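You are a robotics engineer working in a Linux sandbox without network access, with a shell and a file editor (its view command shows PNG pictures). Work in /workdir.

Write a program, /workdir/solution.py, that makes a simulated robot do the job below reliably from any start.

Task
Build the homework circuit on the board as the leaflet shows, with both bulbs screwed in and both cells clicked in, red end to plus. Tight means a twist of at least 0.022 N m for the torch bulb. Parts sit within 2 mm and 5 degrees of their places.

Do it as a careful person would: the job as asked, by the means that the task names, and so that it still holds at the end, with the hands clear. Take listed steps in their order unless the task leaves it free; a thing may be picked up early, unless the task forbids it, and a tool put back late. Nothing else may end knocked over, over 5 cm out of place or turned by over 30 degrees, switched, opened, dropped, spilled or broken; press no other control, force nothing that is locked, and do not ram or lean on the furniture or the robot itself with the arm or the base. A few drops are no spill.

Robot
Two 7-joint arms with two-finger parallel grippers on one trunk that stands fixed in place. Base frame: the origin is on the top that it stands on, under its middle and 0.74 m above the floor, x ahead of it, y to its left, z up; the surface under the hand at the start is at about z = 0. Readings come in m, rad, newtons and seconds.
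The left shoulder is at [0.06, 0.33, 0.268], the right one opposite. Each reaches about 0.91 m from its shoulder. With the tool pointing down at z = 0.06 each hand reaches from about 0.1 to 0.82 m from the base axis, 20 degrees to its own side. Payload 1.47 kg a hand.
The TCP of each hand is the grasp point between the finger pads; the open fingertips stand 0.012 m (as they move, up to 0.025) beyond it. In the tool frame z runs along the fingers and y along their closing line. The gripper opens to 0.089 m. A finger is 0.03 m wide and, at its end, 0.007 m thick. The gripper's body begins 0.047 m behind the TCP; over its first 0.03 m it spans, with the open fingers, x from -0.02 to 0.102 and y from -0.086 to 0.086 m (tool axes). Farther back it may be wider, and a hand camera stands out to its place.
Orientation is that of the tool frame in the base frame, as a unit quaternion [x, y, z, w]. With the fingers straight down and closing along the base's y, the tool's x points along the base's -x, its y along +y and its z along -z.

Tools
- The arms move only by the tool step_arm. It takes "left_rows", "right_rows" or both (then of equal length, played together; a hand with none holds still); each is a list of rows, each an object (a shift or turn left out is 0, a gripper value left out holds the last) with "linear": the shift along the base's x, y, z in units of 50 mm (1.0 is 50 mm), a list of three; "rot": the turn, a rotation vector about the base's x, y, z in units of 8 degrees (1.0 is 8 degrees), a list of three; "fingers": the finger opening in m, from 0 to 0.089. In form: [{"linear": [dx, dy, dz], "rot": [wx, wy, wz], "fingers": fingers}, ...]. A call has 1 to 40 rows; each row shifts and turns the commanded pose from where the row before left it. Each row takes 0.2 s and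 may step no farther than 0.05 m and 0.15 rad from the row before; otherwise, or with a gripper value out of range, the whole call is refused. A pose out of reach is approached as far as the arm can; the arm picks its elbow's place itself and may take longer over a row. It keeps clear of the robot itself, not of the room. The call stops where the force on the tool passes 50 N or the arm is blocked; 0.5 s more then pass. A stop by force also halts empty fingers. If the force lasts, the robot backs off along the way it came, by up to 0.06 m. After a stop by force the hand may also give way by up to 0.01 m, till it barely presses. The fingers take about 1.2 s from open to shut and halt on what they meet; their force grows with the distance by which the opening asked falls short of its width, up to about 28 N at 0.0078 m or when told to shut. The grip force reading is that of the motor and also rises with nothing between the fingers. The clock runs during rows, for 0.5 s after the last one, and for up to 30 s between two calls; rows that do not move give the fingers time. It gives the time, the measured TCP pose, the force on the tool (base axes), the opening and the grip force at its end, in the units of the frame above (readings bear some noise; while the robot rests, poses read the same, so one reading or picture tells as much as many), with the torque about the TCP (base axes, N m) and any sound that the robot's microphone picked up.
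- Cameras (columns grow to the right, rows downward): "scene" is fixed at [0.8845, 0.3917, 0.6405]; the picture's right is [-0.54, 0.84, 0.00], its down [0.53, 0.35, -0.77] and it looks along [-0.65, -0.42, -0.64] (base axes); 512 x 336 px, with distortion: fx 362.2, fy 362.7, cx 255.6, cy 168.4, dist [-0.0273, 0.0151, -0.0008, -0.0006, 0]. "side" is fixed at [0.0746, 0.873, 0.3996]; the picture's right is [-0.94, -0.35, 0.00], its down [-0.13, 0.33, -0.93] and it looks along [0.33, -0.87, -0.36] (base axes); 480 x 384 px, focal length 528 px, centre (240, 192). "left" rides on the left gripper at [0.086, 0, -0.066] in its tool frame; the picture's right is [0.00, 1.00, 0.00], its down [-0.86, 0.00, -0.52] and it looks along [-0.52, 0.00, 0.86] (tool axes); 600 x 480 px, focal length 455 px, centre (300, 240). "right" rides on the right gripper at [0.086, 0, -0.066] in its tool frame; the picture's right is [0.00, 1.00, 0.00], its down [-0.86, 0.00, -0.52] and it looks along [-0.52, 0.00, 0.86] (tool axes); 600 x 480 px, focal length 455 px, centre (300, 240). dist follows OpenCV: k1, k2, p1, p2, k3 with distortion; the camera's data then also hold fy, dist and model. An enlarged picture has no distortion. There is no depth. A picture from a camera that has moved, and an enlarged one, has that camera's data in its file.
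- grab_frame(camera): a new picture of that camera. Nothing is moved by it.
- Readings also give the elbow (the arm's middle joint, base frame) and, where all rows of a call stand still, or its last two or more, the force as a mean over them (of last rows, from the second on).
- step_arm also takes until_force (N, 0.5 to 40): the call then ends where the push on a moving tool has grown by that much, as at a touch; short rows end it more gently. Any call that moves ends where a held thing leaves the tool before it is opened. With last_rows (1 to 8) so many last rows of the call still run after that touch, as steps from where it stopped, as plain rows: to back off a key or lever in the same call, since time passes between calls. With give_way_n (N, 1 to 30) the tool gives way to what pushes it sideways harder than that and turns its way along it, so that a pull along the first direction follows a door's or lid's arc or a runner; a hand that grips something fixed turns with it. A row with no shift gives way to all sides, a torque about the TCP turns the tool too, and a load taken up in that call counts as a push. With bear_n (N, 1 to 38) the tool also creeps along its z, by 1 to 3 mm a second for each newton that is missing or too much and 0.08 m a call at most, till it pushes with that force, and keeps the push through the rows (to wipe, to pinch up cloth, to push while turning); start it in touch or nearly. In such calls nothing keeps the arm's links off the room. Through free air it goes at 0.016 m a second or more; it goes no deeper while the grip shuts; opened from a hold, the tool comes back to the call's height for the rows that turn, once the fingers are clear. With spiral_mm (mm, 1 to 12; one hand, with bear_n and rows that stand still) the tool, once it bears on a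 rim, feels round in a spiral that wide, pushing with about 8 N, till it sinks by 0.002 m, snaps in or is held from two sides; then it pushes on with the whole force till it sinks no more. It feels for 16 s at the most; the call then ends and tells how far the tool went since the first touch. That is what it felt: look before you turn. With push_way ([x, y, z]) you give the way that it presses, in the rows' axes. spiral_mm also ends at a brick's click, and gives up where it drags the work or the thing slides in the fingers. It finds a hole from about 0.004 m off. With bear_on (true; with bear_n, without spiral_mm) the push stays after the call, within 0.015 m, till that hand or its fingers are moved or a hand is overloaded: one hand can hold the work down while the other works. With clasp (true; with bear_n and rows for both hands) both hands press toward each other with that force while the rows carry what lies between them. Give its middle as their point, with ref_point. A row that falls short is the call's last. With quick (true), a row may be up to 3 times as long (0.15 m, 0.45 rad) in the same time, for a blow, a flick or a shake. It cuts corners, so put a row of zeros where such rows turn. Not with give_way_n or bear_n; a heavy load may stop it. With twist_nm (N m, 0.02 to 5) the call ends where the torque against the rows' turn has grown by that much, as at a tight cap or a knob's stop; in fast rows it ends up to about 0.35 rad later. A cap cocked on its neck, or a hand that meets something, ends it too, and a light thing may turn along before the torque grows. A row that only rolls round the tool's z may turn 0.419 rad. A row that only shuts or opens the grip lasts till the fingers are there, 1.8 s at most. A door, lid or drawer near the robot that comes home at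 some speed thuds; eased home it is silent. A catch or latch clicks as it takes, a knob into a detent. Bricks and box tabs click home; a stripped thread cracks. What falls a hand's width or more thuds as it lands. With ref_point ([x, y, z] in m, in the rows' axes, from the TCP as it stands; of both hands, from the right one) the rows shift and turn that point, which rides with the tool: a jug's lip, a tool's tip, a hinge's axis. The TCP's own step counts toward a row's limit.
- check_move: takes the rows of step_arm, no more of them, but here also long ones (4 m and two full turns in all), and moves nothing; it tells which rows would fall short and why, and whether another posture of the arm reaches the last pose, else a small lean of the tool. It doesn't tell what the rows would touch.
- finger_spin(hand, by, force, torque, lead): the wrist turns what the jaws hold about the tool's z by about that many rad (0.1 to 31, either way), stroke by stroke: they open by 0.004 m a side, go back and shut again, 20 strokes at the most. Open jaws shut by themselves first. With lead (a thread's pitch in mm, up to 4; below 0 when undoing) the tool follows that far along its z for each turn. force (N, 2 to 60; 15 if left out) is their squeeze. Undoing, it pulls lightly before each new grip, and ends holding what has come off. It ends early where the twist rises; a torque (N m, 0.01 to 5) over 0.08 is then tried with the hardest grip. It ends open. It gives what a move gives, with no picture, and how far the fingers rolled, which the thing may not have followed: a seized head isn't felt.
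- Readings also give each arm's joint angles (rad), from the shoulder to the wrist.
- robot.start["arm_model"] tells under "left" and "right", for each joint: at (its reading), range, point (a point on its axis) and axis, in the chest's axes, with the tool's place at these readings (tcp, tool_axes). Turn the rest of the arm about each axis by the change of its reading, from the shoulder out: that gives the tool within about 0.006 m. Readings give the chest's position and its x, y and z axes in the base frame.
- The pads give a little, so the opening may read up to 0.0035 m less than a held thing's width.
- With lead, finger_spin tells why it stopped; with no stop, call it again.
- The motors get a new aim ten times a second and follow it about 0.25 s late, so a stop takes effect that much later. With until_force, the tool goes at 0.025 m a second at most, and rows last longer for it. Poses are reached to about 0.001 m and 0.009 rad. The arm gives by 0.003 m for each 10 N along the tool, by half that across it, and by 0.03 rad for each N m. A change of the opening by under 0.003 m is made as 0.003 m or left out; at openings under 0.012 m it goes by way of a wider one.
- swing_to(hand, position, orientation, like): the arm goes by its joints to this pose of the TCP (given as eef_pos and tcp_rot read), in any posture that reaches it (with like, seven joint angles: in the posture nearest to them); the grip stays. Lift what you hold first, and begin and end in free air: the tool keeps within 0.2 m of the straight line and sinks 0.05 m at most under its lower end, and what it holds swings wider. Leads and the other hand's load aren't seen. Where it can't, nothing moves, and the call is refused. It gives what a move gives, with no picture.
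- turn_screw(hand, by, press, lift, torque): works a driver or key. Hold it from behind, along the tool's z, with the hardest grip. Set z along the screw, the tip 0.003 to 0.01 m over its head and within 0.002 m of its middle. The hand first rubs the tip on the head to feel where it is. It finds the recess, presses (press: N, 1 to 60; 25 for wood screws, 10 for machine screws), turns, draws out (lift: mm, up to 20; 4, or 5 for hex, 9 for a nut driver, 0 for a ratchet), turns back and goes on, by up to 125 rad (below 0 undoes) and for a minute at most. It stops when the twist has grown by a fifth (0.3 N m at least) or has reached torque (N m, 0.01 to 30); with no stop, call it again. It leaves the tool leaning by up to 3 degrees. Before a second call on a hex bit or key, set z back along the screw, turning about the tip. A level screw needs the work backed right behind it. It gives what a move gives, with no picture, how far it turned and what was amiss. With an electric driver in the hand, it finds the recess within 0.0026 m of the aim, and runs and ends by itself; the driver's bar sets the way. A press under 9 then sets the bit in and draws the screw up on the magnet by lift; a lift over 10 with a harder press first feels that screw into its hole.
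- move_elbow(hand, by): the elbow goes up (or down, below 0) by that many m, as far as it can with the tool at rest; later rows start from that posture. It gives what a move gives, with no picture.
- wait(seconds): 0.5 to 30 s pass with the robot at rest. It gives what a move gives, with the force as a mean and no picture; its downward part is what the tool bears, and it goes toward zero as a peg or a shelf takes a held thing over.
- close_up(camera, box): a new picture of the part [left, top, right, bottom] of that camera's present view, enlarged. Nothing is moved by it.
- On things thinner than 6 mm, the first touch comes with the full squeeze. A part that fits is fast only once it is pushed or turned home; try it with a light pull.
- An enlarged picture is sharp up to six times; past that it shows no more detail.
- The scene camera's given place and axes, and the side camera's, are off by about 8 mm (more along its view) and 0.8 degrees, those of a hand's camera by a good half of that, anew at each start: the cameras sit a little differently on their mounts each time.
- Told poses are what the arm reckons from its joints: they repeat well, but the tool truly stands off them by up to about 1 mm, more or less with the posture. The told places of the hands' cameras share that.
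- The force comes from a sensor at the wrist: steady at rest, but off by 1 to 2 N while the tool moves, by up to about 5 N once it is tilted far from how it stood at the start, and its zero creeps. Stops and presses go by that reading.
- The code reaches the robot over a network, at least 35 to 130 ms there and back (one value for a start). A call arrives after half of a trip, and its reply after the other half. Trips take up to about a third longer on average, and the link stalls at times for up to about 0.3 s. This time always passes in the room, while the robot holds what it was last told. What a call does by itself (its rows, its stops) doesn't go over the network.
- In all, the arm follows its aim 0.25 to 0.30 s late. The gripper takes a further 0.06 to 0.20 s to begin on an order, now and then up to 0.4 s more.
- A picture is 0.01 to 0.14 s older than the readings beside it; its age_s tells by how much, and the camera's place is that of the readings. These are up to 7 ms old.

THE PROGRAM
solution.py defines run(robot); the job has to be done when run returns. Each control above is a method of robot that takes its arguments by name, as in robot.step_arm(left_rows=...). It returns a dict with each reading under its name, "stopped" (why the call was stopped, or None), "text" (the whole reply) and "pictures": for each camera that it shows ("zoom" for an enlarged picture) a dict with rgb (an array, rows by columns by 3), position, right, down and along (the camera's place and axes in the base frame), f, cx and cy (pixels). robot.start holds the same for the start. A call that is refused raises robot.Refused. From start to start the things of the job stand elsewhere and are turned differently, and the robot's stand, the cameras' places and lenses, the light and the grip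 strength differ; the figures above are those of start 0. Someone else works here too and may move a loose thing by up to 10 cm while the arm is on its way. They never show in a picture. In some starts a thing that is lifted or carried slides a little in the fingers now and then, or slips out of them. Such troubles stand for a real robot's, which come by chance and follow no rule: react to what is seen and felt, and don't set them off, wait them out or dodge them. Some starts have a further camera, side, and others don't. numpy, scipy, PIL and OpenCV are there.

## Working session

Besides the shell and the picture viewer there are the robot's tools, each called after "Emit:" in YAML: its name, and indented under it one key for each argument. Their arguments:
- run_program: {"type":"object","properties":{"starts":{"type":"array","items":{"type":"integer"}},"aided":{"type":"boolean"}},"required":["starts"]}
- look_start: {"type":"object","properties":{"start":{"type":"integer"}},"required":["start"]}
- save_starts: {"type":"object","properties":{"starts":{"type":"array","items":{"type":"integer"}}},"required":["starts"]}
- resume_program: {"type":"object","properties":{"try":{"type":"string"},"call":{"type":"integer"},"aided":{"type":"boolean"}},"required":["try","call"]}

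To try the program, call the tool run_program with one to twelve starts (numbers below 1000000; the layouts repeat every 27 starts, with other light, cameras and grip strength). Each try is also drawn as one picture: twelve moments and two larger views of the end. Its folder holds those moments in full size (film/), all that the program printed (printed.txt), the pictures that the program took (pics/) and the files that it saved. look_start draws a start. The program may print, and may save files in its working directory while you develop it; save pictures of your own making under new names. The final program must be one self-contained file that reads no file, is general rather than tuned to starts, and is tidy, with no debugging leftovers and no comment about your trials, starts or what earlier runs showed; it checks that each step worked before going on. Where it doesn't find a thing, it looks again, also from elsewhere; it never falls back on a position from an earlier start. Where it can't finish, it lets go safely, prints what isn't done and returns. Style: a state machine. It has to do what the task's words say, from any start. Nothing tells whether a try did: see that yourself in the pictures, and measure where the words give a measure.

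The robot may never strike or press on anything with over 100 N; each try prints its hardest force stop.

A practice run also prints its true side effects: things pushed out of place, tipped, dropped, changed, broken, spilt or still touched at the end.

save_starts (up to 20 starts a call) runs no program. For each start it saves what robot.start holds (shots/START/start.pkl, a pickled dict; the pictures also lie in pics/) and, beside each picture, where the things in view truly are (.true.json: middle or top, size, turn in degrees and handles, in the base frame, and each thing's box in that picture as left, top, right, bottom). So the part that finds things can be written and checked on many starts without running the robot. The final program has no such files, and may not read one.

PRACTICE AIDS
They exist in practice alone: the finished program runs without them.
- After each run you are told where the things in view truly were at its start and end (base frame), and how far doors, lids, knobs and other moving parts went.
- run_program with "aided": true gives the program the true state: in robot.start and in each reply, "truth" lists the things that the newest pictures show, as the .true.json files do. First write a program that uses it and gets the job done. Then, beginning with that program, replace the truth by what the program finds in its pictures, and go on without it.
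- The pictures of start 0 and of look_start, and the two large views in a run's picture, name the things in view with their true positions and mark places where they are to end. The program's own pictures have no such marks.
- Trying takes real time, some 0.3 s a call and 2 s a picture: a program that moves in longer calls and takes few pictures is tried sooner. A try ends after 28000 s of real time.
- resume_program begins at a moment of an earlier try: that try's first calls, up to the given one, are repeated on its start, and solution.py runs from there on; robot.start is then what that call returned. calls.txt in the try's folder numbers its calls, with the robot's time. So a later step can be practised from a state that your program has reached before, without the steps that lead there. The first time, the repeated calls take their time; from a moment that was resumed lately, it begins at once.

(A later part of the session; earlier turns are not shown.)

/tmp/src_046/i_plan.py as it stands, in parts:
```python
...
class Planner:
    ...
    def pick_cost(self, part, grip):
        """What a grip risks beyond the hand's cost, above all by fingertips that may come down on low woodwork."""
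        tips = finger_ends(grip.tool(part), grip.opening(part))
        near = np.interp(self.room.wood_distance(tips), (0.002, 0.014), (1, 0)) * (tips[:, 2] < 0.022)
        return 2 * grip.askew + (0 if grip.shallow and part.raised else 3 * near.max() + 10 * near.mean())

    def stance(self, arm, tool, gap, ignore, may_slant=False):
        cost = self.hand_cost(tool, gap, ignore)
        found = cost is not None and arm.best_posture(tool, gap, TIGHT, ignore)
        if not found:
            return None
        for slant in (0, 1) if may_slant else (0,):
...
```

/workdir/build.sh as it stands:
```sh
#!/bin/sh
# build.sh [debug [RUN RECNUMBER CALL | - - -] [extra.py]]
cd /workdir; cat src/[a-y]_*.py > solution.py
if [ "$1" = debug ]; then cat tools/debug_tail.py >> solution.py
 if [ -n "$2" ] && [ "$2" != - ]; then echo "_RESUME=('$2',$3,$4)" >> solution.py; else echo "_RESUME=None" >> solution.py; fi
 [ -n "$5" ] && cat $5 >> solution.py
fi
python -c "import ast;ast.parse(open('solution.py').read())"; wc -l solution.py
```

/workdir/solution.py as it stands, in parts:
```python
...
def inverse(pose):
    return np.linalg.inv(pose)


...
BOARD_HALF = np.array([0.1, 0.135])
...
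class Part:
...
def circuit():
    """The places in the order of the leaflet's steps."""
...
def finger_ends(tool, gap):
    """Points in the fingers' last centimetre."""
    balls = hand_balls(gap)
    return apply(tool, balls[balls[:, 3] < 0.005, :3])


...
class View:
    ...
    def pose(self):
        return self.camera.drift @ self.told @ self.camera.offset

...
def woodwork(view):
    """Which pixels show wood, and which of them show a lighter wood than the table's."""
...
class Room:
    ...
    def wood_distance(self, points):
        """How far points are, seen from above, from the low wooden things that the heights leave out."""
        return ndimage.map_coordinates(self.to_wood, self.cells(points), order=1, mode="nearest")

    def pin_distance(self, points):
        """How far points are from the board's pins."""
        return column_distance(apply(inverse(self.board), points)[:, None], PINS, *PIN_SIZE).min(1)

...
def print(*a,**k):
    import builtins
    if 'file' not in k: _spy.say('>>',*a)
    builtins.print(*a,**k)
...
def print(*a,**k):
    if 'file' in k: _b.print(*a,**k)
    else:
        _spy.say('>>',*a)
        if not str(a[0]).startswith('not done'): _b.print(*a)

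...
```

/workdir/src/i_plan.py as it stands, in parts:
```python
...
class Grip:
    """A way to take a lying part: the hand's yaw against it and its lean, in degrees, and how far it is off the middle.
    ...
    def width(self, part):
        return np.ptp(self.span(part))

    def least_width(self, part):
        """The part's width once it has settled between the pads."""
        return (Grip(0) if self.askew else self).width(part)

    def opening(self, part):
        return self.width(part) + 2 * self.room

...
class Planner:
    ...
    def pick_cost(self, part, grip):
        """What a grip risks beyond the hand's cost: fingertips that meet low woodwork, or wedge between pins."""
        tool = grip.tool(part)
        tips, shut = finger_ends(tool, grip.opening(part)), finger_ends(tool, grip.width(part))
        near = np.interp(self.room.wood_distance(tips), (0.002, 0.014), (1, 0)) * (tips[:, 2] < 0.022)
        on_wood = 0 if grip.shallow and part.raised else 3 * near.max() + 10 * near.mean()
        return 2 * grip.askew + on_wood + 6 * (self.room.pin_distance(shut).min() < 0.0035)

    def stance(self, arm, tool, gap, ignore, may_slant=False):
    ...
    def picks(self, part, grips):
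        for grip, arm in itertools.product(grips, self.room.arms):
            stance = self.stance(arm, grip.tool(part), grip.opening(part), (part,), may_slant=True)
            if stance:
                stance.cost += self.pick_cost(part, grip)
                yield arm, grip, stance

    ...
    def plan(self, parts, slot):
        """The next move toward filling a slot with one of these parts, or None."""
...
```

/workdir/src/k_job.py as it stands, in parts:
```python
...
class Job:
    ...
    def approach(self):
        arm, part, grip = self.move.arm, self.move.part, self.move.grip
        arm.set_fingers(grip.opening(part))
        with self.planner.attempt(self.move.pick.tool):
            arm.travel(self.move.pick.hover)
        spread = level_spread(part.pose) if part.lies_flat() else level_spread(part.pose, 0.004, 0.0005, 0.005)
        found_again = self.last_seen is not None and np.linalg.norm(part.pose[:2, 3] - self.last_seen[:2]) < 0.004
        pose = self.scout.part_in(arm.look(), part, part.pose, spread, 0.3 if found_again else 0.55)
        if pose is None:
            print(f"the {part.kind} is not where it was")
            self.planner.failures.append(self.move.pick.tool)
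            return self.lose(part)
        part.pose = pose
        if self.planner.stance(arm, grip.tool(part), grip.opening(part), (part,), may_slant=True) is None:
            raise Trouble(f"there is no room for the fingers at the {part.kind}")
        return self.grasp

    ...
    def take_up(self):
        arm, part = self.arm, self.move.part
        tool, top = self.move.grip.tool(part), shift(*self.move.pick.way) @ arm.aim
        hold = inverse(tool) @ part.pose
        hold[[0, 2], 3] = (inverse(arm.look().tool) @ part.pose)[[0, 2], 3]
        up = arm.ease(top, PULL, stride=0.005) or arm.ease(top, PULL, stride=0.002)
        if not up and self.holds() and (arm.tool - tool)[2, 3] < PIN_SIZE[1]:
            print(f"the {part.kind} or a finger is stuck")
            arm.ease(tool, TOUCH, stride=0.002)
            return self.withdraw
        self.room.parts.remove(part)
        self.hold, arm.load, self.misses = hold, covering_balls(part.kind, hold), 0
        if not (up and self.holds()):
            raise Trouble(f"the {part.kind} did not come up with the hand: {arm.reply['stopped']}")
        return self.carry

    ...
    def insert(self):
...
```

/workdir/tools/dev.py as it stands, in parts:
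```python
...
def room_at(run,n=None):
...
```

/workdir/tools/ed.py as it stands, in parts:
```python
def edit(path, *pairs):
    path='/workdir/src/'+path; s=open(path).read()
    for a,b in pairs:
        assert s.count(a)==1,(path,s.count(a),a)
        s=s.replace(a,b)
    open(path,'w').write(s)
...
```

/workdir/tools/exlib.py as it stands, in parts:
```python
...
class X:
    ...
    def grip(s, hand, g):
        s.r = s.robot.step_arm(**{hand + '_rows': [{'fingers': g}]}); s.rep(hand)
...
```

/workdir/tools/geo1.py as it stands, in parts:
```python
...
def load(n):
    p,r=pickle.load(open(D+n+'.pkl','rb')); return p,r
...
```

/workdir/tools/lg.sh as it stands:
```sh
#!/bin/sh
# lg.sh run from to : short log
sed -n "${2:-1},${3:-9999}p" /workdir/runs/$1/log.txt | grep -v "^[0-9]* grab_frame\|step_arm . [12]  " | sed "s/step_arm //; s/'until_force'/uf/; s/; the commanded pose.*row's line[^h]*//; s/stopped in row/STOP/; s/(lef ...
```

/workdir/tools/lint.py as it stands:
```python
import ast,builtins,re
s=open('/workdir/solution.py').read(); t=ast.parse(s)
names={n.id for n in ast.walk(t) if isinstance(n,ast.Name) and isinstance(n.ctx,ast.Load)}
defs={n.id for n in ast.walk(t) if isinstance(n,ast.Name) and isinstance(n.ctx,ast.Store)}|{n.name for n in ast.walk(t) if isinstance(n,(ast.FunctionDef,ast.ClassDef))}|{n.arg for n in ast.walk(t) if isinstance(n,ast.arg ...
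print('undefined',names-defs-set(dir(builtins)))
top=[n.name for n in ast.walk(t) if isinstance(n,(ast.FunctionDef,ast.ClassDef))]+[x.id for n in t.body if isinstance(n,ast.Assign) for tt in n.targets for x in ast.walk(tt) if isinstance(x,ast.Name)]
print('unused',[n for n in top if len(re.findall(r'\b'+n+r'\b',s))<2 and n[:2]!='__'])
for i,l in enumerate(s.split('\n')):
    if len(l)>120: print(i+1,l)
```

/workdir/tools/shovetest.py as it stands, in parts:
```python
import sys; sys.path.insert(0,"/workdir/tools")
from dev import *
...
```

Emit:
resume_program:
  try: "048_start685945"
  call: 421

```text
start 685945: the program crashed; ended at 682 s after 28 calls; force stops 3, the hardest at 70 N; side effects: none; picture: runs/049_start685945/film.png
truly, at the start (base frame, m): blue link middle [0.411, 0.302, 0.008], turned -164.0 degrees; blue link middle [0.167, -0.048, 0.008], turned 60.0 degrees; blue link middle [0.206, 0.284, 0.008], turned 63.0 degrees; blue link middle [0.474, 0.235, 0.008], turned -116.0 degrees; blue link middle [0.484, 0.38, 0.008], turned 102.0 degrees; red switch block middle [0.229, -0.214, 0.014], turned 8.0 degrees; green resistor block middle [0.312, 0.267, 0.011], turned -124.0 degrees; yellow bulb holder middle [0.138, -0.119, 0.013], turned 41.0 degrees; yellow bulb holder middle [0.294, -0.27, 0.013], turned -59.0 degrees; torch bulb middle [0.424, 0.024, 0.007], turned -19.0 degrees; red-tipped cell middle [0.308, -0.115, 0.007], turned -64.0 degrees; torch bulb middle [0.395, -0.263, 0.007], turned 106.0 degrees; red-tipped cell middle [0.196, 0.089, 0.007], turned -90.0 degrees; circuit leaflet middle [0.598, -0.027, 0.133], turned -91.0 degrees; wooden push knob middle [0.365, 0.475, 0.017], turned -90.0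 degrees; white piston middle [0.34, 0.565, 0.066], turned -90.0 degrees
truly, at the end (base frame, m): blue link middle [0.411, 0.302, 0.008], turned -164.0 degrees; blue link middle [0.167, -0.048, 0.008], turned 60.0 degrees; blue link middle [0.206, 0.284, 0.008], turned 63.0 degrees; blue link middle [0.484, 0.38, 0.008], turned 102.0 degrees; red switch block middle [0.397, 0.005, 0.026], turned 90.0 degrees; green resistor block middle [0.312, 0.267, 0.011], turned -124.0 degrees; yellow bulb holder middle [0.138, -0.119, 0.013], turned 41.0 degrees; yellow bulb holder middle [0.294, -0.27, 0.013], turned -59.0 degrees; torch bulb middle [0.493, 0.006, 0.007], turned 131.0 degrees; red-tipped cell middle [0.308, -0.115, 0.007], turned -64.0 degrees; torch bulb middle [0.395, -0.263, 0.007], turned 106.0 degrees; red-tipped cell middle [0.196, 0.089, 0.007], turned -90.0 degrees; bulb and cell rack middle [0.395, -0.173, 0.007], turned -90.0 degrees; circuit leaflet middle [0.598, -0.027, 0.133], turned -91.0 degrees; white plug middle [0.559, -0.34, 0.005], turned 0.0 degrees; steel barrel middle [0.245, 0.565, 0.045], turned -90.0 degrees
the switch or a finger is stuck
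search: the right arm did not get to where it was sent: stopped (right hand): the force on the tool passed its limit at 59 N (the readings are from after the stop); the commanded pose is now the measured one
Traceback (most recent call last):
  File "solution.py", line 2547, in run
    try: job.run()
         ~~~~~~~^^
  File "solution.py", line 2089, in run
    state = state()
  File "solution.py", line 2567, in _choose
    part=[p for p in self.room.parts if p.kind=='switch'][0]; arm=self.arms[1]
         ~~~~~~~~~~~~~~~~~~~~~~~~~~~~~~~~~~~~~~~~~~~~~~~~^^^
IndexError: list index out of range
```

```bash
cd /workdir && W=200 tools/lg.sh 049_start685945 1 140 | grep -v "board share\|swing\|not done\|   part " | cut -c1-150 | head -50
```

```text
== approach t=0 switch right G(0, 0, np.float64(0.005655276336134544), room=0.011) slot cost 1.3 [0.397 0.006 0.02 ] -> [0.385 0.001 0.02 ]
== grasp t=16
437 r 15 {uf: 4.0} [0.3972, -0.0006, 0.0408] F [0.3, -0.4, 0.5] gap 0.0391 0.1 
== take_up t=24
442 r 13 {uf: 12.0} [0.3971, -0.0003, 0.041] F [0.0, 0.6, 0.6] gap 0.0179 27.7 STOP 3 forcehe tool got
443 r 29 {uf: 12.0} [0.397, -0.0004, 0.0412] F [0.1, 0.0, 0.5] gap 0.0179 28.0 STOP 5 forcehe tool got
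>> the switch or a finger is stuck
444 r 2 {uf: 4.0} [0.3971, -0.0005, 0.0411] F [-0.3, -0.4, 0.4] gap 0.0179 27.1 STOP 2 forcehe tool got
== withdraw t=31
447 r 7  [0.4034, -0.0007, 0.0407] F [5.0, 0.3, -3.3] gap 0.0388 0.0 STOP 4 the force on the tool passed its limit at 70 N (the readings are from afte
== search t=34
>> search: the right arm did not get to where it was sent: stopped the force on the tool passed its limit at 59 N (the readings are from after the sto
== recover t=35
449 r 6  [0.4011, -0.0007, 0.0427] F [1.4, -1.2, 1.5] gap 0.0296 0.4 STOP 4 the force on the tool passed its limit at 69 N (the readings are from afte
```

```bash
cd /workdir && cat > /tmp/e1.py <<'E'
import sys; sys.path.insert(0,"/workdir/tools")
from ed import *
edit('i_plan.py',('''        """What a grip risks beyond the hand's cost: fingertips that meet low woodwork, or wedge between pins."""
        tool = grip.tool(part)
        tips, shut = finger_ends(tool, grip.opening(part)), finger_ends(tool, grip.width(part))
        near = np.interp(self.room.wood_distance(tips), (0.002, 0.014), (1, 0)) * (tips[:, 2] < 0.022)
        on_wood = 0 if grip.shallow and part.raised else 3 * near.max() + 10 * near.mean()
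        return 2 * grip.askew + on_wood + 6 * (self.room.pin_distance(shut).min() < 0.0035)
''','''        """What a grip risks beyond the hand's cost, above all by fingertips that may come down on low woodwork."""
        tips = finger_ends(grip.tool(part), grip.opening(part))
        near = np.interp(self.room.wood_distance(tips), (0.002, 0.014), (1, 0)) * (tips[:, 2] < 0.022)
        return 2 * grip.askew + (0 if grip.shallow and part.raised else 3 * near.max() + 10 * near.mean())

    def may_wedge(self, part, grip):
        """Whether a shutting finger would run into a pin. It is as wide as the gap between two of them."""
        tool, gaps = grip.tool(part), np.arange(grip.least_width(part), grip.opening(part), 0.006)
        return any(self.room.pin_distance(finger_ends(tool, gap)).min() < 0.0035 for gap in gaps)
'''),('''            if stance:
                stance.cost += self.pick_cost(part, grip)
''','''            if stance and not self.may_wedge(part, grip):
                stance.cost += self.pick_cost(part, grip)
'''))
edit('k_job.py',('''        if self.planner.stance(arm, grip.tool(part), grip.opening(part), (part,), may_slant=True) is None:
            raise''','''        stance = self.planner.stance(arm, grip.tool(part), grip.opening(part), (part,), may_slant=True)
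        if stance is None or self.planner.may_wedge(part, grip):
            raise'''),('print(f"the {part.kind} or a finger is stuck")','print(f"the {part.kind} is stuck")'))
E
python /tmp/e1.py && ./build.sh && python tools/lint.py && awk 'length>120' solution.py | head -3
cat > tools/wedgetest.py <<'E'
# how many of the grips that were used on the board in earlier runs would now be ruled out, and is there another move
import sys; sys.path.insert(0,"/workdir/tools")
from dev import *
tot=0
for d in sorted(glob.glob('/workdir/runs/04[346]_*')):
    run=d.split('/')[-1]; room=None
    for f in sorted(glob.glob(d+'/rec/0*.pkl')):
        r=pickle.load(open(f,'rb'))
        if r['state']!='grasp' or not r['grip']: continue
        if room is None: room=room_at(run); pl=Planner(room)
        part=Part(*r['part']); g=Grip(*r['grip'])
        if abs((inverse(room.board)@part.pose)[:2,3]/(BOARD_HALF+.02)).max()>1: continue
        tot+=1
        if pl.may_wedge(part,g):
            room.parts=[Part(*p) for p in r['parts'] if np.linalg.norm(p[1]-part.pose)>1e-6]+[part]
            slots=[s for s in circuit() if s.kind==part.kind and not any(np.linalg.norm(p.pose[:2,3]-(room.board@s.pose)[:2,3])<0.002 and p.kind==s.kind for p in room.parts[:-1])]
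            m=pl.plan([part],slots[0]); print(run,r['n'],part.kind,r['grip'],'->',m and (tuple(vars(m.grip).values()),round(m.pick.cost,1)),flush=True)
print(tot)
E
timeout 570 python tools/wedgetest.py
```

```text
2453 solution.py
undefined set()
unused []
044_start346795 205 switch (270, -24, -0.011, False, 0.0028) -> ((90, 50, 0.007, False, 0.0028), np.float64(0.8))
046_start132476 433 link (90, 0, -0.007, True, 0.0028) -> ((90, 0, -0.011, True, 0.0028), np.float64(1.1))
046_start685945 300 switch (180, 0, -0.006, False, 0.0045) -> ((0, 30, 0.006, False, 0.0045), np.float64(0.7))
046_start905407 753 link (270, -24, -0.011, False, 0.0028) -> ((90, 36, 0.011, False, 0.0028), np.float64(1.6))
046_start996204 661 link (180, -30, 0.0, False, 0.0045) -> ((180, -30, -0.006, False, 0.0045), np.float64(0.5))
90
```

```bash
cd /workdir && ./build.sh && python tools/lint.py && grep -c "_spy\|DEBUG\|truth" solution.py; cp solution.py /tmp/solution_050.py
```

```text
2453 solution.py
undefined set()
unused []
0
```

Emit:
run_program:
  starts: [783612,582868,850871,828894,666814,557438,466584,345112,458945,171828,558280,956315]

```text
start 783612: the program ran to its end; ended at 1214 s after 724 calls; force stops 0; side effects: none; picture: runs/050_start783612/film.png
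truly, at the start (base frame, m): blue link middle [0.266, 0.182, 0.008], turned 31.0 degrees; blue link middle [0.431, 0.014, 0.008], turned 80.0 degrees; blue link middle [0.363, 0.193, 0.008], turned -65.0 degrees; blue link middle [0.196, 0.171, 0.008], turned 45.0 degrees; blue link middle [0.048, 0.155, 0.008], turned -68.0 degrees; red switch block middle [0.256, -0.262, 0.014], turned -141.0 degrees; green resistor block middle [0.125, 0.137, 0.011], turned -79.0 degrees; yellow bulb holder middle [0.152, -0.136, 0.013], turned -140.0 degrees; yellow bulb holder middle [0.062, -0.134, 0.013], turned -126.0 degrees; torch bulb middle [0.18, -0.43, 0.007], turned -172.0 degrees; red-tipped cell middle [0.245, -0.345, 0.007], turned 57.0 degrees; torch bulb middle [0.156, -0.204, 0.007], turned -152.0 degrees; red-tipped cell middle [0.572, -0.396, 0.007], turned 45.0 degrees; circuit leaflet middle [0.594, -0.065, 0.133], turned -83.0 degrees; bulb and cell rack middle [0.395, -0.323, 0.007], turned -90.0 degrees; wooden push knob middle [0.365, 0.325, 0.017], turned -90.0 degrees
truly, at the end (base frame, m): blue link middle [0.315, -0.01, 0.02], turned -90.0 degrees; blue link middle [0.35, -0.186, 0.02], turned 0.0 degrees; blue link middle [0.35, 0.025, 0.02], turned 0.0 degrees; blue link middle [0.28, -0.045, 0.02], turned -180.0 degrees; blue link middle [0.315, -0.15, 0.02], turned 90.0 degrees; red switch block middle [0.385, -0.151, 0.026], turned 90.0 degrees; green resistor block middle [0.28, -0.115, 0.023], turned 0.0 degrees; yellow bulb holder middle [0.315, -0.08, 0.025], turned 90.0 degrees; yellow bulb holder middle [0.245, -0.08, 0.025], turned 89.0 degrees; torch bulb middle [0.245, -0.08, 0.043], turned -90.0 degrees; red-tipped cell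 middle [0.385, -0.01, 0.023], turned -90.0 degrees; torch bulb middle [0.315, -0.08, 0.043], turned -11.0 degrees; red-tipped cell middle [0.385, -0.08, 0.023], turned -90.0 degrees; red crossbar middle [0.212, 0.77, 0.007], turned -90.0 degrees; pillar block middle [0.325, 0.722, 0.013], turned 0.0 degrees; white filling horn middle [0.311, 0.807, 0.013], turned -90.0 degrees
the holder is not where it was

start 582868: the program ran to its end; ended at 1137 s after 691 calls; force stops 0; side effects: none; picture: runs/050_start582868/film.png
truly, at the start (base frame, m): blue link middle [0.149, 0.018, 0.008], turned 7.0 degrees; blue link middle [0.149, 0.241, 0.008], turned 114.0 degrees; blue link middle [0.331, 0.103, 0.008], turned 121.0 degrees; blue link middle [0.134, 0.138, 0.008], turned -65.0 degrees; blue link middle [0.169, -0.073, 0.008], turned 65.0 degrees; red switch block middle [0.174, -0.148, 0.014], turned -70.0 degrees; green resistor block middle [0.418, 0.237, 0.011], turned -19.0 degrees; yellow bulb holder middle [0.293, -0.28, 0.013], turned 152.0 degrees; yellow bulb holder middle [0.27, -0.463, 0.013], turned 22.0 degrees; torch bulb middle [0.174, -0.228, 0.007], turned -110.0 degrees; red-tipped cell middle [0.106, -0.127, 0.007], turned -47.0 degrees; torch bulb middle [0.429, -0.174, 0.007], turned -119.0 degrees; red-tipped cell middle [0.218, -0.352, 0.007], turned 116.0 degrees; bulb and cell rack middle [0.395, -0.323, 0.007], turned -90.0 degrees; circuit leaflet middle [0.608, -0.067, 0.133], turned -88.0 degrees; wooden push knob middle [0.365, 0.325, 0.017], turned -90.0 degrees
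truly, at the end (base frame, m): blue link middle [0.28, -0.045, 0.02], turned 0.0 degrees; blue link middle [0.35, -0.185, 0.02], turned 180.0 degrees; blue link middle [0.35, 0.025, 0.02], turned 180.0 degrees; blue link middle [0.315, -0.15, 0.02], turned 90.0 degrees; blue link middle [0.315, -0.01, 0.02], turned -90.0 degrees; red switch block middle [0.385, -0.15, 0.026], turned 90.0 degrees; green resistor block middle [0.28, -0.115, 0.023], turned -180.0 degrees; yellow bulb holder middle [0.315, -0.08, 0.025], turned -90.0 degrees; yellow bulb holder middle [0.245, -0.08, 0.025], turned 90.0 degrees; torch bulb middle [0.315, -0.08, 0.043], turned 49.0 degrees; red-tipped cell middle [0.385, -0.08, 0.023], turned -90.0 degrees; torch bulb middle [0.245, -0.08, 0.043], turned 130.0 degrees; red-tipped cell middle [0.385, -0.01, 0.023], turned -90.0 degrees
the cell is not where it was
approach: there is no room for the fingers at the bulb

start 850871: the program ran to its end; ended at 1174 s after 649 calls; force stops 0; side effects: none; picture: runs/050_start850871/film.png
truly, at the start (base frame, m): blue link middle [0.334, 0.212, 0.008], turned -95.0 degrees; blue link middle [0.26, 0.23, 0.008], turned 63.0 degrees; blue link middle [0.161, 0.085, 0.008], turned 120.0 degrees; blue link middle [0.124, 0.22, 0.008], turned -129.0 degrees; blue link middle [0.313, 0.319, 0.008], turned -30.0 degrees; red switch block middle [0.212, -0.167, 0.014], turned -10.0 degrees; green resistor block middle [0.453, 0.266, 0.011], turned 132.0 degrees; yellow bulb holder middle [0.294, -0.242, 0.013], turned -16.0 degrees; yellow bulb holder middle [0.159, -0.281, 0.013], turned -25.0 degrees; torch bulb middle [0.179, -0.02, 0.007], turned 138.0 degrees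; red-tipped cell middle [0.302, -0.146, 0.007], turned 18.0 degrees; torch bulb middle [0.443, -0.311, 0.007], turned -157.0 degrees; red-tipped cell middle [0.272, -0.302, 0.007], turned 68.0 degrees; bulb and cell rack middle [0.395, -0.223, 0.007], turned -90.0 degrees; circuit leaflet middle [0.605, 0.1, 0.133], turned -92.0 degrees; wooden push knob middle [0.365, 0.425, 0.017], turned -90.0 degrees
truly, at the end (base frame, m): blue link middle [0.315, 0.09, 0.02], turned 90.0 degrees; blue link middle [0.315, -0.05, 0.02], turned 90.0 degrees; blue link middle [0.28, 0.055, 0.02], turned -180.0 degrees; blue link middle [0.35, -0.085, 0.02], turned 0.0 degrees; blue link middle [0.35, 0.125, 0.02], turned 0.0 degrees; red switch block middle [0.385, -0.05, 0.026], turned -90.0 degrees; green resistor block middle [0.28, -0.015, 0.023], turned 0.0 degrees; yellow bulb holder middle [0.315, 0.019, 0.025], turned -89.0 degrees; yellow bulb holder middle [0.245, 0.02, 0.025], turned 90.0 degrees; torch bulb middle [0.315, 0.019, 0.043], turned -8.0 degrees; red-tipped cell middle [0.385, 0.02, 0.023], turned -90.0 degrees; torch bulb middle [0.245, 0.02, 0.043], turned 90.0 degrees; red-tipped cell middle [0.385, 0.09, 0.023], turned -90.0 degrees; steel barrel middle [0.245, 0.515, 0.045], turned -90.0 degrees

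start 828894: the program ran to its end; ended at 1199 s after 697 calls; force stops 0; side effects: none; picture: runs/050_start828894/film.png
truly, at the start (base frame, m): blue link middle [0.396, 0.606, 0.008], turned -44.0 degrees; blue link middle [0.145, 0.546, 0.008], turned 79.0 degrees; blue link middle [0.144, 0.677, 0.008], turned 172.0 degrees; blue link middle [0.201, 0.602, 0.008], turned 47.0 degrees; blue link middle [0.146, 0.428, 0.008], turned -150.0 degrees; red switch block middle [0.251, 0.148, 0.014], turned 89.0 degrees; green resistor block middle [0.262, 0.67, 0.011], turned -23.0 degrees; yellow bulb holder middle [0.218, 0.014, 0.013], turned 155.0 degrees; yellow bulb holder middle [0.311, 0.103, 0.013], turned 45.0 degrees; torch bulb middle [0.434, 0.365, 0.007], turned -76.0 degrees; red-tipped cell middle [0.376, 0.105, 0.007], turned 162.0 degrees; torch bulb middle [0.118, 0.162, 0.007], turned 103.0 degrees; red-tipped cell middle [0.174, 0.274, 0.007], turned -115.0 degrees; white plug middle [0.559, 0.01, 0.005], turned 0.0 degrees; bulb and cell rack middle [0.395, 0.177, 0.007], turned -90.0 degrees; green plug middle [0.627, 0.004, 0.005], turned 0.0 degrees
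truly, at the end (base frame, m): blue link middle [0.351, 0.525, 0.02], turned 180.0 degrees; blue link middle [0.315, 0.349, 0.02], turned -90.0 degrees; blue link middle [0.315, 0.49, 0.02], turned 90.0 degrees; blue link middle [0.281, 0.455, 0.02], turned 0.0 degrees; blue link middle [0.35, 0.315, 0.02], turned -180.0 degrees; red switch block middle [0.385, 0.35, 0.026], turned 90.0 degrees; green resistor block middle [0.281, 0.385, 0.023], turned 0.0 degrees; yellow bulb holder middle [0.315, 0.42, 0.025], turned 90.0 degrees; yellow bulb holder middle [0.245, 0.42, 0.025], turned 90.0 degrees; torch bulb middle [0.245, 0.42, 0.043], turned 109.0 degrees; red-tipped cell middle [0.385, 0.49, 0.023], turned -90.0 degrees; torch bulb middle [0.315, 0.42, 0.043], turned -87.0 degrees; red-tipped cell middle [0.385, 0.42, 0.023], turned -90.0 degrees; orange seal ring middle [0.228, 0.82, 0.004], turned -90.0 degrees; steel barrel middle [0.245, 0.915, 0.045], turned -90.0 degrees; rubber buffer middle [0.3, 0.825, 0.007], turned -90.0 degrees
the fingers did not get hold of the cell

start 666814: the program ran to its end; ended at 1257 s after 737 calls; force stops 0; side effects: none; picture: runs/050_start666814/film.png
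truly, at the start (base frame, m): blue link middle [0.154, 0.007, 0.008], turned -116.0 degrees; blue link middle [0.168, 0.097, 0.008], turned -28.0 degrees; blue link middle [0.33, 0.338, 0.008], turned -127.0 degrees; blue link middle [0.468, 0.249, 0.008], turned 163.0 degrees; blue link middle [0.288, 0.236, 0.008], turned 99.0 degrees; red switch block middle [0.233, -0.343, 0.014], turned 152.0 degrees; green resistor block middle [0.109, 0.177, 0.011], turned -82.0 degrees; yellow bulb holder middle [0.081, -0.042, 0.013], turned -147.0 degrees; yellow bulb holder middle [0.292, -0.335, 0.013], turned 69.0 degrees; torch bulb middle [0.485, -0.268, 0.007], turned 139.0 degrees; red-tipped cell middle [0.265, -0.169, 0.007], turned 102.0 degrees; torch bulb middle [0.12, -0.2, 0.007], turned -50.0 degrees; red-tipped cell middle [0.473, 0.048, 0.007], turned -70.0 degrees; circuit leaflet middle [0.613, 0.014, 0.133], turned -88.0 degrees; bulb and cell rack middle [0.395, -0.223, 0.007], turned -90.0 degrees; wooden push knob middle [0.365, 0.425, 0.017], turned -90.0 degrees
truly, at the end (base frame, m): blue link middle [0.28, 0.055, 0.02], turned 0.0 degrees; blue link middle [0.315, 0.09, 0.02], turned -90.0 degrees; blue link middle [0.35, -0.085, 0.02], turned 180.0 degrees; blue link middle [0.315, -0.05, 0.02], turned -90.0 degrees; blue link middle [0.35, 0.125, 0.02], turned 0.0 degrees; red switch block middle [0.385, -0.05, 0.026], turned -90.0 degrees; green resistor block middle [0.28, -0.015, 0.023], turned 180.0 degrees; yellow bulb holder middle [0.245, 0.02, 0.025], turned -90.0 degrees; yellow bulb holder middle [0.315, 0.02, 0.025], turned -89.0 degrees; torch bulb middle [0.315, 0.02, 0.043], turned 13.0 degrees; red-tipped cell middle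 [0.385, 0.02, 0.023], turned -90.0 degrees; torch bulb middle [0.245, 0.02, 0.043], turned -89.0 degrees; red-tipped cell middle [0.385, 0.09, 0.023], turned -90.0 degrees; steel barrel middle [0.245, 0.515, 0.045], turned -90.0 degrees; red crossbar middle [0.212, 0.87, 0.007], turned -90.0 degrees
the fingers did not get hold of the holder

start 557438: the program ran to its end; ended at 1211 s after 726 calls; force stops 0; side effects: none; picture: runs/050_start557438/film.png
truly, at the start (base frame, m): blue link middle [0.13, -0.039, 0.008], turned -20.0 degrees; blue link middle [0.562, 0.223, 0.008], turned -123.0 degrees; blue link middle [0.236, 0.137, 0.008], turned -179.0 degrees; blue link middle [0.264, 0.247, 0.008], turned -14.0 degrees; blue link middle [0.493, 0.185, 0.008], turned -36.0 degrees; red switch block middle [0.299, -0.278, 0.014], turned 119.0 degrees; green resistor block middle [0.165, 0.185, 0.011], turned -127.0 degrees; yellow bulb holder middle [0.113, -0.116, 0.013], turned -17.0 degrees; yellow bulb holder middle [0.162, -0.229, 0.013], turned -64.0 degrees; torch bulb middle [0.433, -0.146, 0.007], turned -36.0 degrees; red-tipped cell middle [0.309, -0.408, 0.007], turned 89.0 degrees; torch bulb middle [0.239, -0.392, 0.007], turned 6.0 degrees; red-tipped cell middle [0.437, -0.254, 0.009], turned 116.0 degrees; circuit leaflet middle [0.592, -0.143, 0.133], turned -93.0 degrees; bulb and cell rack middle [0.404, -0.331, 0.007], turned -91.0 degrees; wooden push knob middle [0.365, 0.325, 0.017], turned -90.0 degrees
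truly, at the end (base frame, m): blue link middle [0.35, -0.185, 0.02], turned 0.0 degrees; blue link middle [0.315, -0.01, 0.02], turned -90.0 degrees; blue link middle [0.28, -0.045, 0.02], turned -180.0 degrees; blue link middle [0.315, -0.15, 0.02], turned 90.0 degrees; blue link middle [0.35, 0.025, 0.02], turned 180.0 degrees; red switch block middle [0.385, -0.15, 0.026], turned -90.0 degrees; green resistor block middle [0.28, -0.115, 0.023], turned 0.0 degrees; yellow bulb holder middle [0.315, -0.08, 0.025], turned -90.0 degrees; yellow bulb holder middle [0.245, -0.08, 0.025], turned -89.0 degrees; torch bulb middle [0.245, -0.08, 0.043], turned 89.0 degrees; red-tipped cell middle [0.385, -0.08, 0.023], turned -90.0 degrees; torch bulb middle [0.315, -0.08, 0.043], turned 10.0 degrees; red-tipped cell middle [0.385, -0.01, 0.023], turned -90.0 degrees; red crossbar middle [0.212, 0.77, 0.007], turned -90.0 degrees; pillar block middle [0.325, 0.722, 0.013], turned 0.0 degrees
the cell did not click in

start 466584: the program ran to its end; ended at 1380 s after 789 calls; force stops 0; side effects: none; picture: runs/050_start466584/film.png
truly, at the start (base frame, m): blue link middle [0.37, 0.249, 0.008], turned -39.0 degrees; blue link middle [0.417, 0.341, 0.008], turned 18.0 degrees; blue link middle [0.191, 0.256, 0.008], turned -76.0 degrees; blue link middle [0.142, 0.046, 0.008], turned 83.0 degrees; blue link middle [0.396, 0.183, 0.008], turned -54.0 degrees; red switch block middle [0.117, -0.227, 0.014], turned -120.0 degrees; green resistor block middle [0.142, 0.188, 0.011], turned -176.0 degrees; yellow bulb holder middle [0.261, -0.372, 0.013], turned 72.0 degrees; yellow bulb holder middle [0.301, -0.217, 0.013], turned 135.0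 degrees; torch bulb middle [0.433, -0.099, 0.007], turned 163.0 degrees; red-tipped cell middle [0.133, -0.077, 0.007], turned 125.0 degrees; torch bulb middle [0.519, -0.195, 0.007], turned 15.0 degrees; red-tipped cell middle [0.212, -0.248, 0.007], turned -167.0 degrees; circuit leaflet middle [0.559, 0.104, 0.133], turned -89.0 degrees; wooden push knob middle [0.365, 0.425, 0.017], turned -90.0 degrees; bulb and cell rack middle [0.395, -0.223, 0.007], turned -90.0 degrees
truly, at the end (base frame, m): blue link middle [0.35, 0.125, 0.02], turned -179.0 degrees; blue link middle [0.315, -0.05, 0.02], turned -90.0 degrees; blue link middle [0.35, -0.085, 0.02], turned 0.0 degrees; blue link middle [0.28, 0.055, 0.02], turned -180.0 degrees; blue link middle [0.315, 0.09, 0.02], turned -90.0 degrees; red switch block middle [0.385, -0.05, 0.026], turned -90.0 degrees; green resistor block middle [0.28, -0.015, 0.023], turned 180.0 degrees; yellow bulb holder middle [0.245, 0.02, 0.025], turned -90.0 degrees; yellow bulb holder middle [0.315, 0.02, 0.025], turned -89.0 degrees; torch bulb middle [0.245, 0.02, 0.043], turned 76.0 degrees; red-tipped cell middle [0.385, 0.02, 0.023], turned -90.0 degrees; torch bulb middle [0.315, 0.02, 0.043], turned 50.0 degrees; red-tipped cell middle [0.385, 0.09, 0.023], turned -90.0 degrees; steel barrel middle [0.245, 0.515, 0.045], turned -90.0 degrees
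the fingers did not get hold of the holder
carry: the left arm did not get to where it was sent: stopped (left hand): the held thing left the tool; the commanded pose is now the measured one
the cell has slipped out of the fingers

start 345112: the program ran to its end; ended at 1308 s after 758 calls; force stops 0; side effects: none; picture: runs/050_start345112/film.png
truly, at the start (base frame, m): blue link middle [0.268, 0.116, 0.008], turned -153.0 degrees; blue link middle [0.051, 0.166, 0.008], turned 75.0 degrees; blue link middle [0.223, 0.19, 0.008], turned 169.0 degrees; blue link middle [0.166, 0.075, 0.008], turned 157.0 degrees; blue link middle [0.132, -0.013, 0.008], turned 46.0 degrees; red switch block middle [0.158, -0.246, 0.014], turned -23.0 degrees; green resistor block middle [0.455, 0.164, 0.011], turned 104.0 degrees; yellow bulb holder middle [0.147, -0.44, 0.013], turned 4.0 degrees; yellow bulb holder middle [0.233, -0.361, 0.013], turned 168.0 degrees; torch bulb middle [0.304, -0.425, 0.007], turned -129.0 degrees; red-tipped cell middle [0.351, -0.24, 0.007], turned -62.0 degrees; torch bulb middle [0.439, -0.115, 0.007], turned -80.0 degrees; red-tipped cell middle [0.186, -0.317, 0.007], turned 160.0 degrees; bulb and cell rack middle [0.395, -0.323, 0.007], turned -90.0 degrees; circuit leaflet middle [0.589, -0.104, 0.133], turned -91.0 degrees; white plug middle [0.559, -0.49, 0.005], turned 0.0 degrees
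truly, at the end (base frame, m): blue link middle [0.35, 0.025, 0.02], turned 180.0 degrees; blue link middle [0.35, -0.185, 0.02], turned -180.0 degrees; blue link middle [0.315, -0.15, 0.02], turned -90.0 degrees; blue link middle [0.315, -0.01, 0.02], turned -90.0 degrees; blue link middle [0.28, -0.045, 0.02], turned 0.0 degrees; red switch block middle [0.385, -0.15, 0.026], turned -90.0 degrees; green resistor block middle [0.28, -0.115, 0.023], turned 0.0 degrees; yellow bulb holder middle [0.245, -0.08, 0.025], turned 90.0 degrees; yellow bulb holder middle [0.315, -0.08, 0.025], turned -91.0 degrees; torch bulb middle [0.245, -0.08, 0.043], turned 109.0 degrees; red-tipped cell middle [0.385, -0.08, 0.023], turned -90.0 degrees; torch bulb middle [0.315, -0.08, 0.043], turned -33.0 degrees; red-tipped cell middle [0.385, -0.01, 0.023], turned -90.0 degrees
the switch is not where it was

start 458945: the program ran to its end; ended at 1115 s after 654 calls; force stops 0; side effects: none; picture: runs/050_start458945/film.png
truly, at the start (base frame, m): blue link middle [0.129, 0.13, 0.008], turned 22.0 degrees; blue link middle [0.419, 0.264, 0.008], turned -75.0 degrees; blue link middle [0.237, 0.295, 0.008], turned -14.0 degrees; blue link middle [0.293, 0.232, 0.008], turned -41.0 degrees; blue link middle [0.348, 0.239, 0.008], turned 75.0 degrees; red switch block middle [0.08, -0.197, 0.014], turned 90.0 degrees; green resistor block middle [0.397, 0.366, 0.011], turned 143.0 degrees; yellow bulb holder middle [0.286, -0.216, 0.013], turned -46.0 degrees; yellow bulb holder middle [0.308, -0.143, 0.013], turned -114.0 degrees; torch bulb middle [0.115, -0.051, 0.007], turned 142.0 degrees; red-tipped cell middle [0.122, -0.004, 0.007],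 turned -139.0 degrees; torch bulb middle [0.246, -0.158, 0.007], turned 51.0 degrees; red-tipped cell middle [0.524, -0.255, 0.007], turned -115.0 degrees; wooden push knob middle [0.365, 0.425, 0.017], turned -90.0 degrees; rubber buffer middle [0.3, 0.425, 0.007], turned -90.0 degrees; white piston middle [0.34, 0.515, 0.066], turned -90.0 degrees
truly, at the end (base frame, m): blue link middle [0.35, -0.085, 0.02], turned 0.0 degrees; blue link middle [0.315, 0.09, 0.02], turned -90.0 degrees; blue link middle [0.315, -0.05, 0.02], turned 90.0 degrees; blue link middle [0.35, 0.125, 0.02], turned -180.0 degrees; blue link middle [0.28, 0.055, 0.02], turned -180.0 degrees; red switch block middle [0.385, -0.05, 0.026], turned -90.0 degrees; green resistor block middle [0.28, -0.015, 0.023], turned 0.0 degrees; yellow bulb holder middle [0.245, 0.02, 0.025], turned -89.0 degrees; yellow bulb holder middle [0.315, 0.02, 0.025], turned 91.0 degrees; torch bulb middle [0.245, 0.02, 0.043], turned -68.0 degrees; red-tipped cell middle [0.385, 0.02, 0.023], turned -90.0 degrees; torch bulb middle [0.315, 0.02, 0.043], turned 38.0 degrees; red-tipped cell middle [0.385, 0.09, 0.023], turned -90.0 degrees; steel barrel middle [0.245, 0.515, 0.045], turned -90.0 degrees; red crossbar middle [0.212, 0.87, 0.007], turned -90.0 degrees

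start 171828: the program ran to its end; ended at 1158 s after 679 calls; force stops 0; side effects: none; picture: runs/050_start171828/film.png
truly, at the start (base frame, m): blue link middle [0.18, 0.007, 0.008], turned -61.0 degrees; blue link middle [0.042, 0.211, 0.008], turned 93.0 degrees; blue link middle [0.201, 0.198, 0.008], turned 33.0 degrees; blue link middle [0.301, 0.331, 0.008], turned -48.0 degrees; blue link middle [0.118, 0.219, 0.008], turned -60.0 degrees; red switch block middle [0.221, -0.195, 0.014], turned 41.0 degrees; green resistor block middle [0.441, 0.348, 0.011], turned -178.0 degrees; yellow bulb holder middle [0.183, -0.261, 0.013], turned 175.0 degrees; yellow bulb holder middle [0.444, -0.121, 0.013], turned 27.0 degrees; torch bulb middle [0.475, -0.297, 0.007], turned -112.0 degrees; red-tipped cell middle [0.122, -0.102, 0.007], turned 180.0 degrees; torch bulb middle [0.477, -0.138, 0.008], turned -158.0 degrees; red-tipped cell middle [0.191, -0.071, 0.007], turned -132.0 degrees; wooden push knob middle [0.365, 0.425, 0.017], turned -90.0 degrees; rubber buffer middle [0.3, 0.425, 0.007], turned -90.0 degrees; bulb and cell rack middle [0.388, -0.247, 0.007], turned -82.0 degrees
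truly, at the end (base frame, m): blue link middle [0.315, 0.09, 0.02], turned -90.0 degrees; blue link middle [0.35, -0.085, 0.02], turned 180.0 degrees; blue link middle [0.28, 0.055, 0.02], turned 0.0 degrees; blue link middle [0.35, 0.125, 0.02], turned -180.0 degrees; blue link middle [0.315, -0.05, 0.02], turned -90.0 degrees; red switch block middle [0.385, -0.051, 0.026], turned -90.0 degrees; green resistor block middle [0.28, -0.015, 0.023], turned -180.0 degrees; yellow bulb holder middle [0.245, 0.02, 0.025], turned 90.0 degrees; yellow bulb holder middle [0.315, 0.02, 0.025], turned -91.0 degrees; torch bulb middle [0.315, 0.02, 0.043], turned -14.0 degrees; red-tipped cell middle [0.385, 0.09, 0.023], turned -90.0 degrees; torch bulb middle [0.245, 0.02, 0.043], turned 74.0 degrees; red-tipped cell middle [0.385, 0.02, 0.023], turned -90.0 degrees; steel barrel middle [0.245, 0.515, 0.045], turned -90.0 degrees
the bulb is not where it was

start 558280: the program ran to its end; ended at 1043 s after 606 calls; force stops 0; side effects: none; picture: runs/050_start558280/film.png
truly, at the start (base frame, m): blue link middle [0.285, 0.689, 0.008], turned 175.0 degrees; blue link middle [0.327, 0.753, 0.008], turned 59.0 degrees; blue link middle [0.286, 0.634, 0.008], turned 173.0 degrees; blue link middle [0.365, 0.632, 0.008], turned 166.0 degrees; blue link middle [0.144, 0.572, 0.008], turned -48.0 degrees; red switch block middle [0.185, 0.447, 0.014], turned -115.0 degrees; green resistor block middle [0.252, 0.589, 0.011], turned 15.0 degrees; yellow bulb holder middle [0.157, 0.347, 0.013], turned 81.0 degrees; yellow bulb holder middle [0.244, 0.055, 0.013], turned 110.0 degrees; torch bulb middle [0.086, 0.135, 0.007], turned -134.0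 degrees; red-tipped cell middle [0.324, 0.021, 0.007], turned -106.0 degrees; torch bulb middle [0.228, 0.117, 0.007], turned -109.0 degrees; red-tipped cell middle [0.251, 0.214, 0.007], turned 111.0 degrees; orange seal ring middle [0.228, 0.82, 0.004], turned -90.0 degrees; bulb and cell rack middle [0.395, 0.177, 0.007], turned -90.0 degrees; steel barrel middle [0.245, 0.915, 0.045], turned -90.0 degrees
truly, at the end (base frame, m): blue link middle [0.281, 0.455, 0.02], turned 180.0 degrees; blue link middle [0.351, 0.525, 0.02], turned 0.0 degrees; blue link middle [0.315, 0.35, 0.02], turned 90.0 degrees; blue link middle [0.315, 0.49, 0.02], turned -90.0 degrees; blue link middle [0.351, 0.315, 0.02], turned 0.0 degrees; red switch block middle [0.385, 0.35, 0.026], turned 90.0 degrees; green resistor block middle [0.28, 0.385, 0.023], turned 0.0 degrees; yellow bulb holder middle [0.245, 0.42, 0.025], turned 91.0 degrees; yellow bulb holder middle [0.315, 0.42, 0.025], turned 90.0 degrees; torch bulb middle [0.315, 0.42, 0.043], turned 28.0 degrees; red-tipped cell middle [0.385, 0.42, 0.023], turned -90.0 degrees; torch bulb middle [0.245, 0.42, 0.043], turned 110.0 degrees; red-tipped cell middle [0.386, 0.49, 0.023], turned -90.0 degrees; orange seal ring middle [0.228, 0.82, 0.004], turned -90.0 degrees; steel barrel middle [0.245, 0.915, 0.045], turned -90.0 degrees; rubber buffer middle [0.3, 0.825, 0.007], turned -90.0 degrees

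start 956315: the program ran to its end; ended at 1275 s after 724 calls; force stops 0; side effects: none; picture: runs/050_start956315/film.png
truly, at the start (base frame, m): blue link middle [0.11, 0.207, 0.008], turned 60.0 degrees; blue link middle [0.453, 0.194, 0.008], turned 77.0 degrees; blue link middle [0.146, 0.031, 0.008], turned 177.0 degrees; blue link middle [0.017, 0.223, 0.008], turned 95.0 degrees; blue link middle [0.209, 0.213, 0.008], turned -171.0 degrees; red switch block middle [0.557, -0.281, 0.014], turned 85.0 degrees; green resistor block middle [0.387, 0.232, 0.011], turned 112.0 degrees; yellow bulb holder middle [0.26, -0.346, 0.013], turned -160.0 degrees; yellow bulb holder middle [0.154, -0.253, 0.013], turned -44.0 degrees; torch bulb middle [0.461, 0.087, 0.007], turned -39.0 degrees; red-tipped cell middle [0.308, -0.187, 0.007], turned 90.0 degrees; torch bulb middle [0.296, -0.246, 0.007], turned -96.0 degrees; red-tipped cell middle [0.173, -0.142, 0.007], turned 151.0 degrees; circuit leaflet middle [0.601, -0.023, 0.133], turned -88.0 degrees; wooden push knob middle [0.365, 0.425, 0.017], turned -90.0 degrees; white piston middle [0.34, 0.515, 0.066], turned -90.0 degrees
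truly, at the end (base frame, m): blue link middle [0.315, -0.05, 0.02], turned -90.0 degrees; blue link middle [0.315, 0.09, 0.02], turned -90.0 degrees; blue link middle [0.35, 0.125, 0.02], turned 0.0 degrees; blue link middle [0.35, -0.085, 0.02], turned 0.0 degrees; blue link middle [0.28, 0.055, 0.02], turned -180.0 degrees; red switch block middle [0.385, -0.051, 0.026], turned -90.0 degrees; green resistor block middle [0.28, -0.015, 0.023], turned -180.0 degrees; yellow bulb holder middle [0.315, 0.02, 0.025], turned 89.0 degrees; yellow bulb holder middle [0.245, 0.02, 0.025], turned -91.0 degrees; torch bulb middle [0.315, 0.02, 0.043], turned -27.0 degrees; red-tipped cell middle [0.385, 0.02, 0.023], turned -90.0 degrees; torch bulb middle [0.245, 0.02, 0.043], turned 152.0 degrees; red-tipped cell middle [0.385, 0.09, 0.023], turned -90.0 degrees; steel barrel middle [0.245, 0.515, 0.045], turned -90.0 degrees; red crossbar middle [0.212, 0.87, 0.007], turned -90.0 degrees
```

View /workdir/runs/050_start557438/film.png

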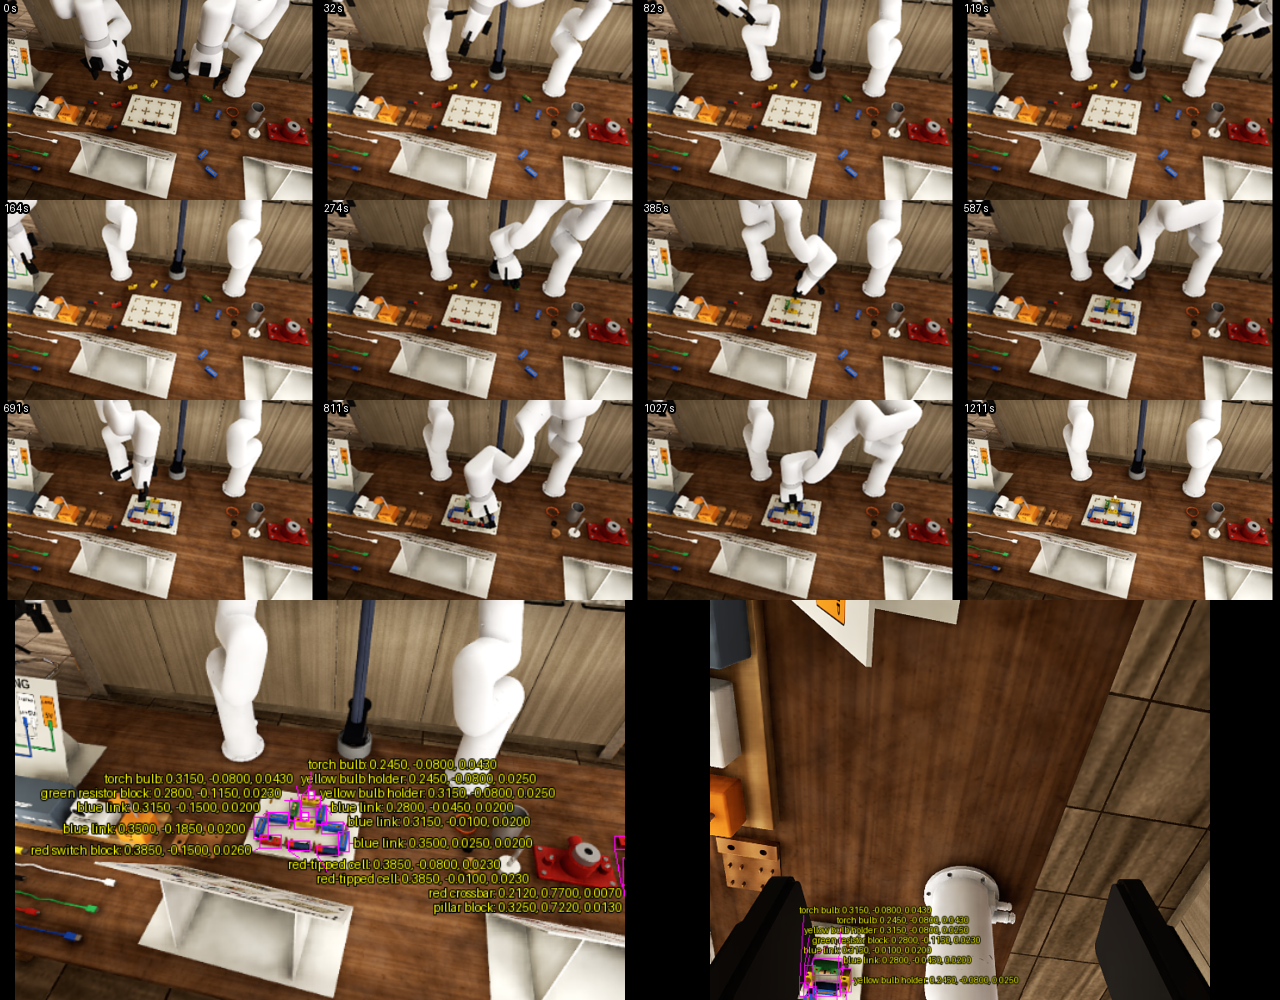

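```bash
cd /workdir; cmp solution.py runs/050_start557438/solution.py && echo same; grep -n "open(\|pickle\|import " solution.py; grep -n -i "trial\|start [0-9]\|run [0-9]\|debug\|TODO" solution.py
```

```text
same
7:import itertools
8:from collections import Counter
9:from contextlib import contextmanager
10:from dataclasses import dataclass, field
12:import cv2
13:import numpy as np
14:from scipy import ndimage
15:from scipy.sparse.csgraph import dijkstra
16:from scipy.spatial.transform import Rotation
```

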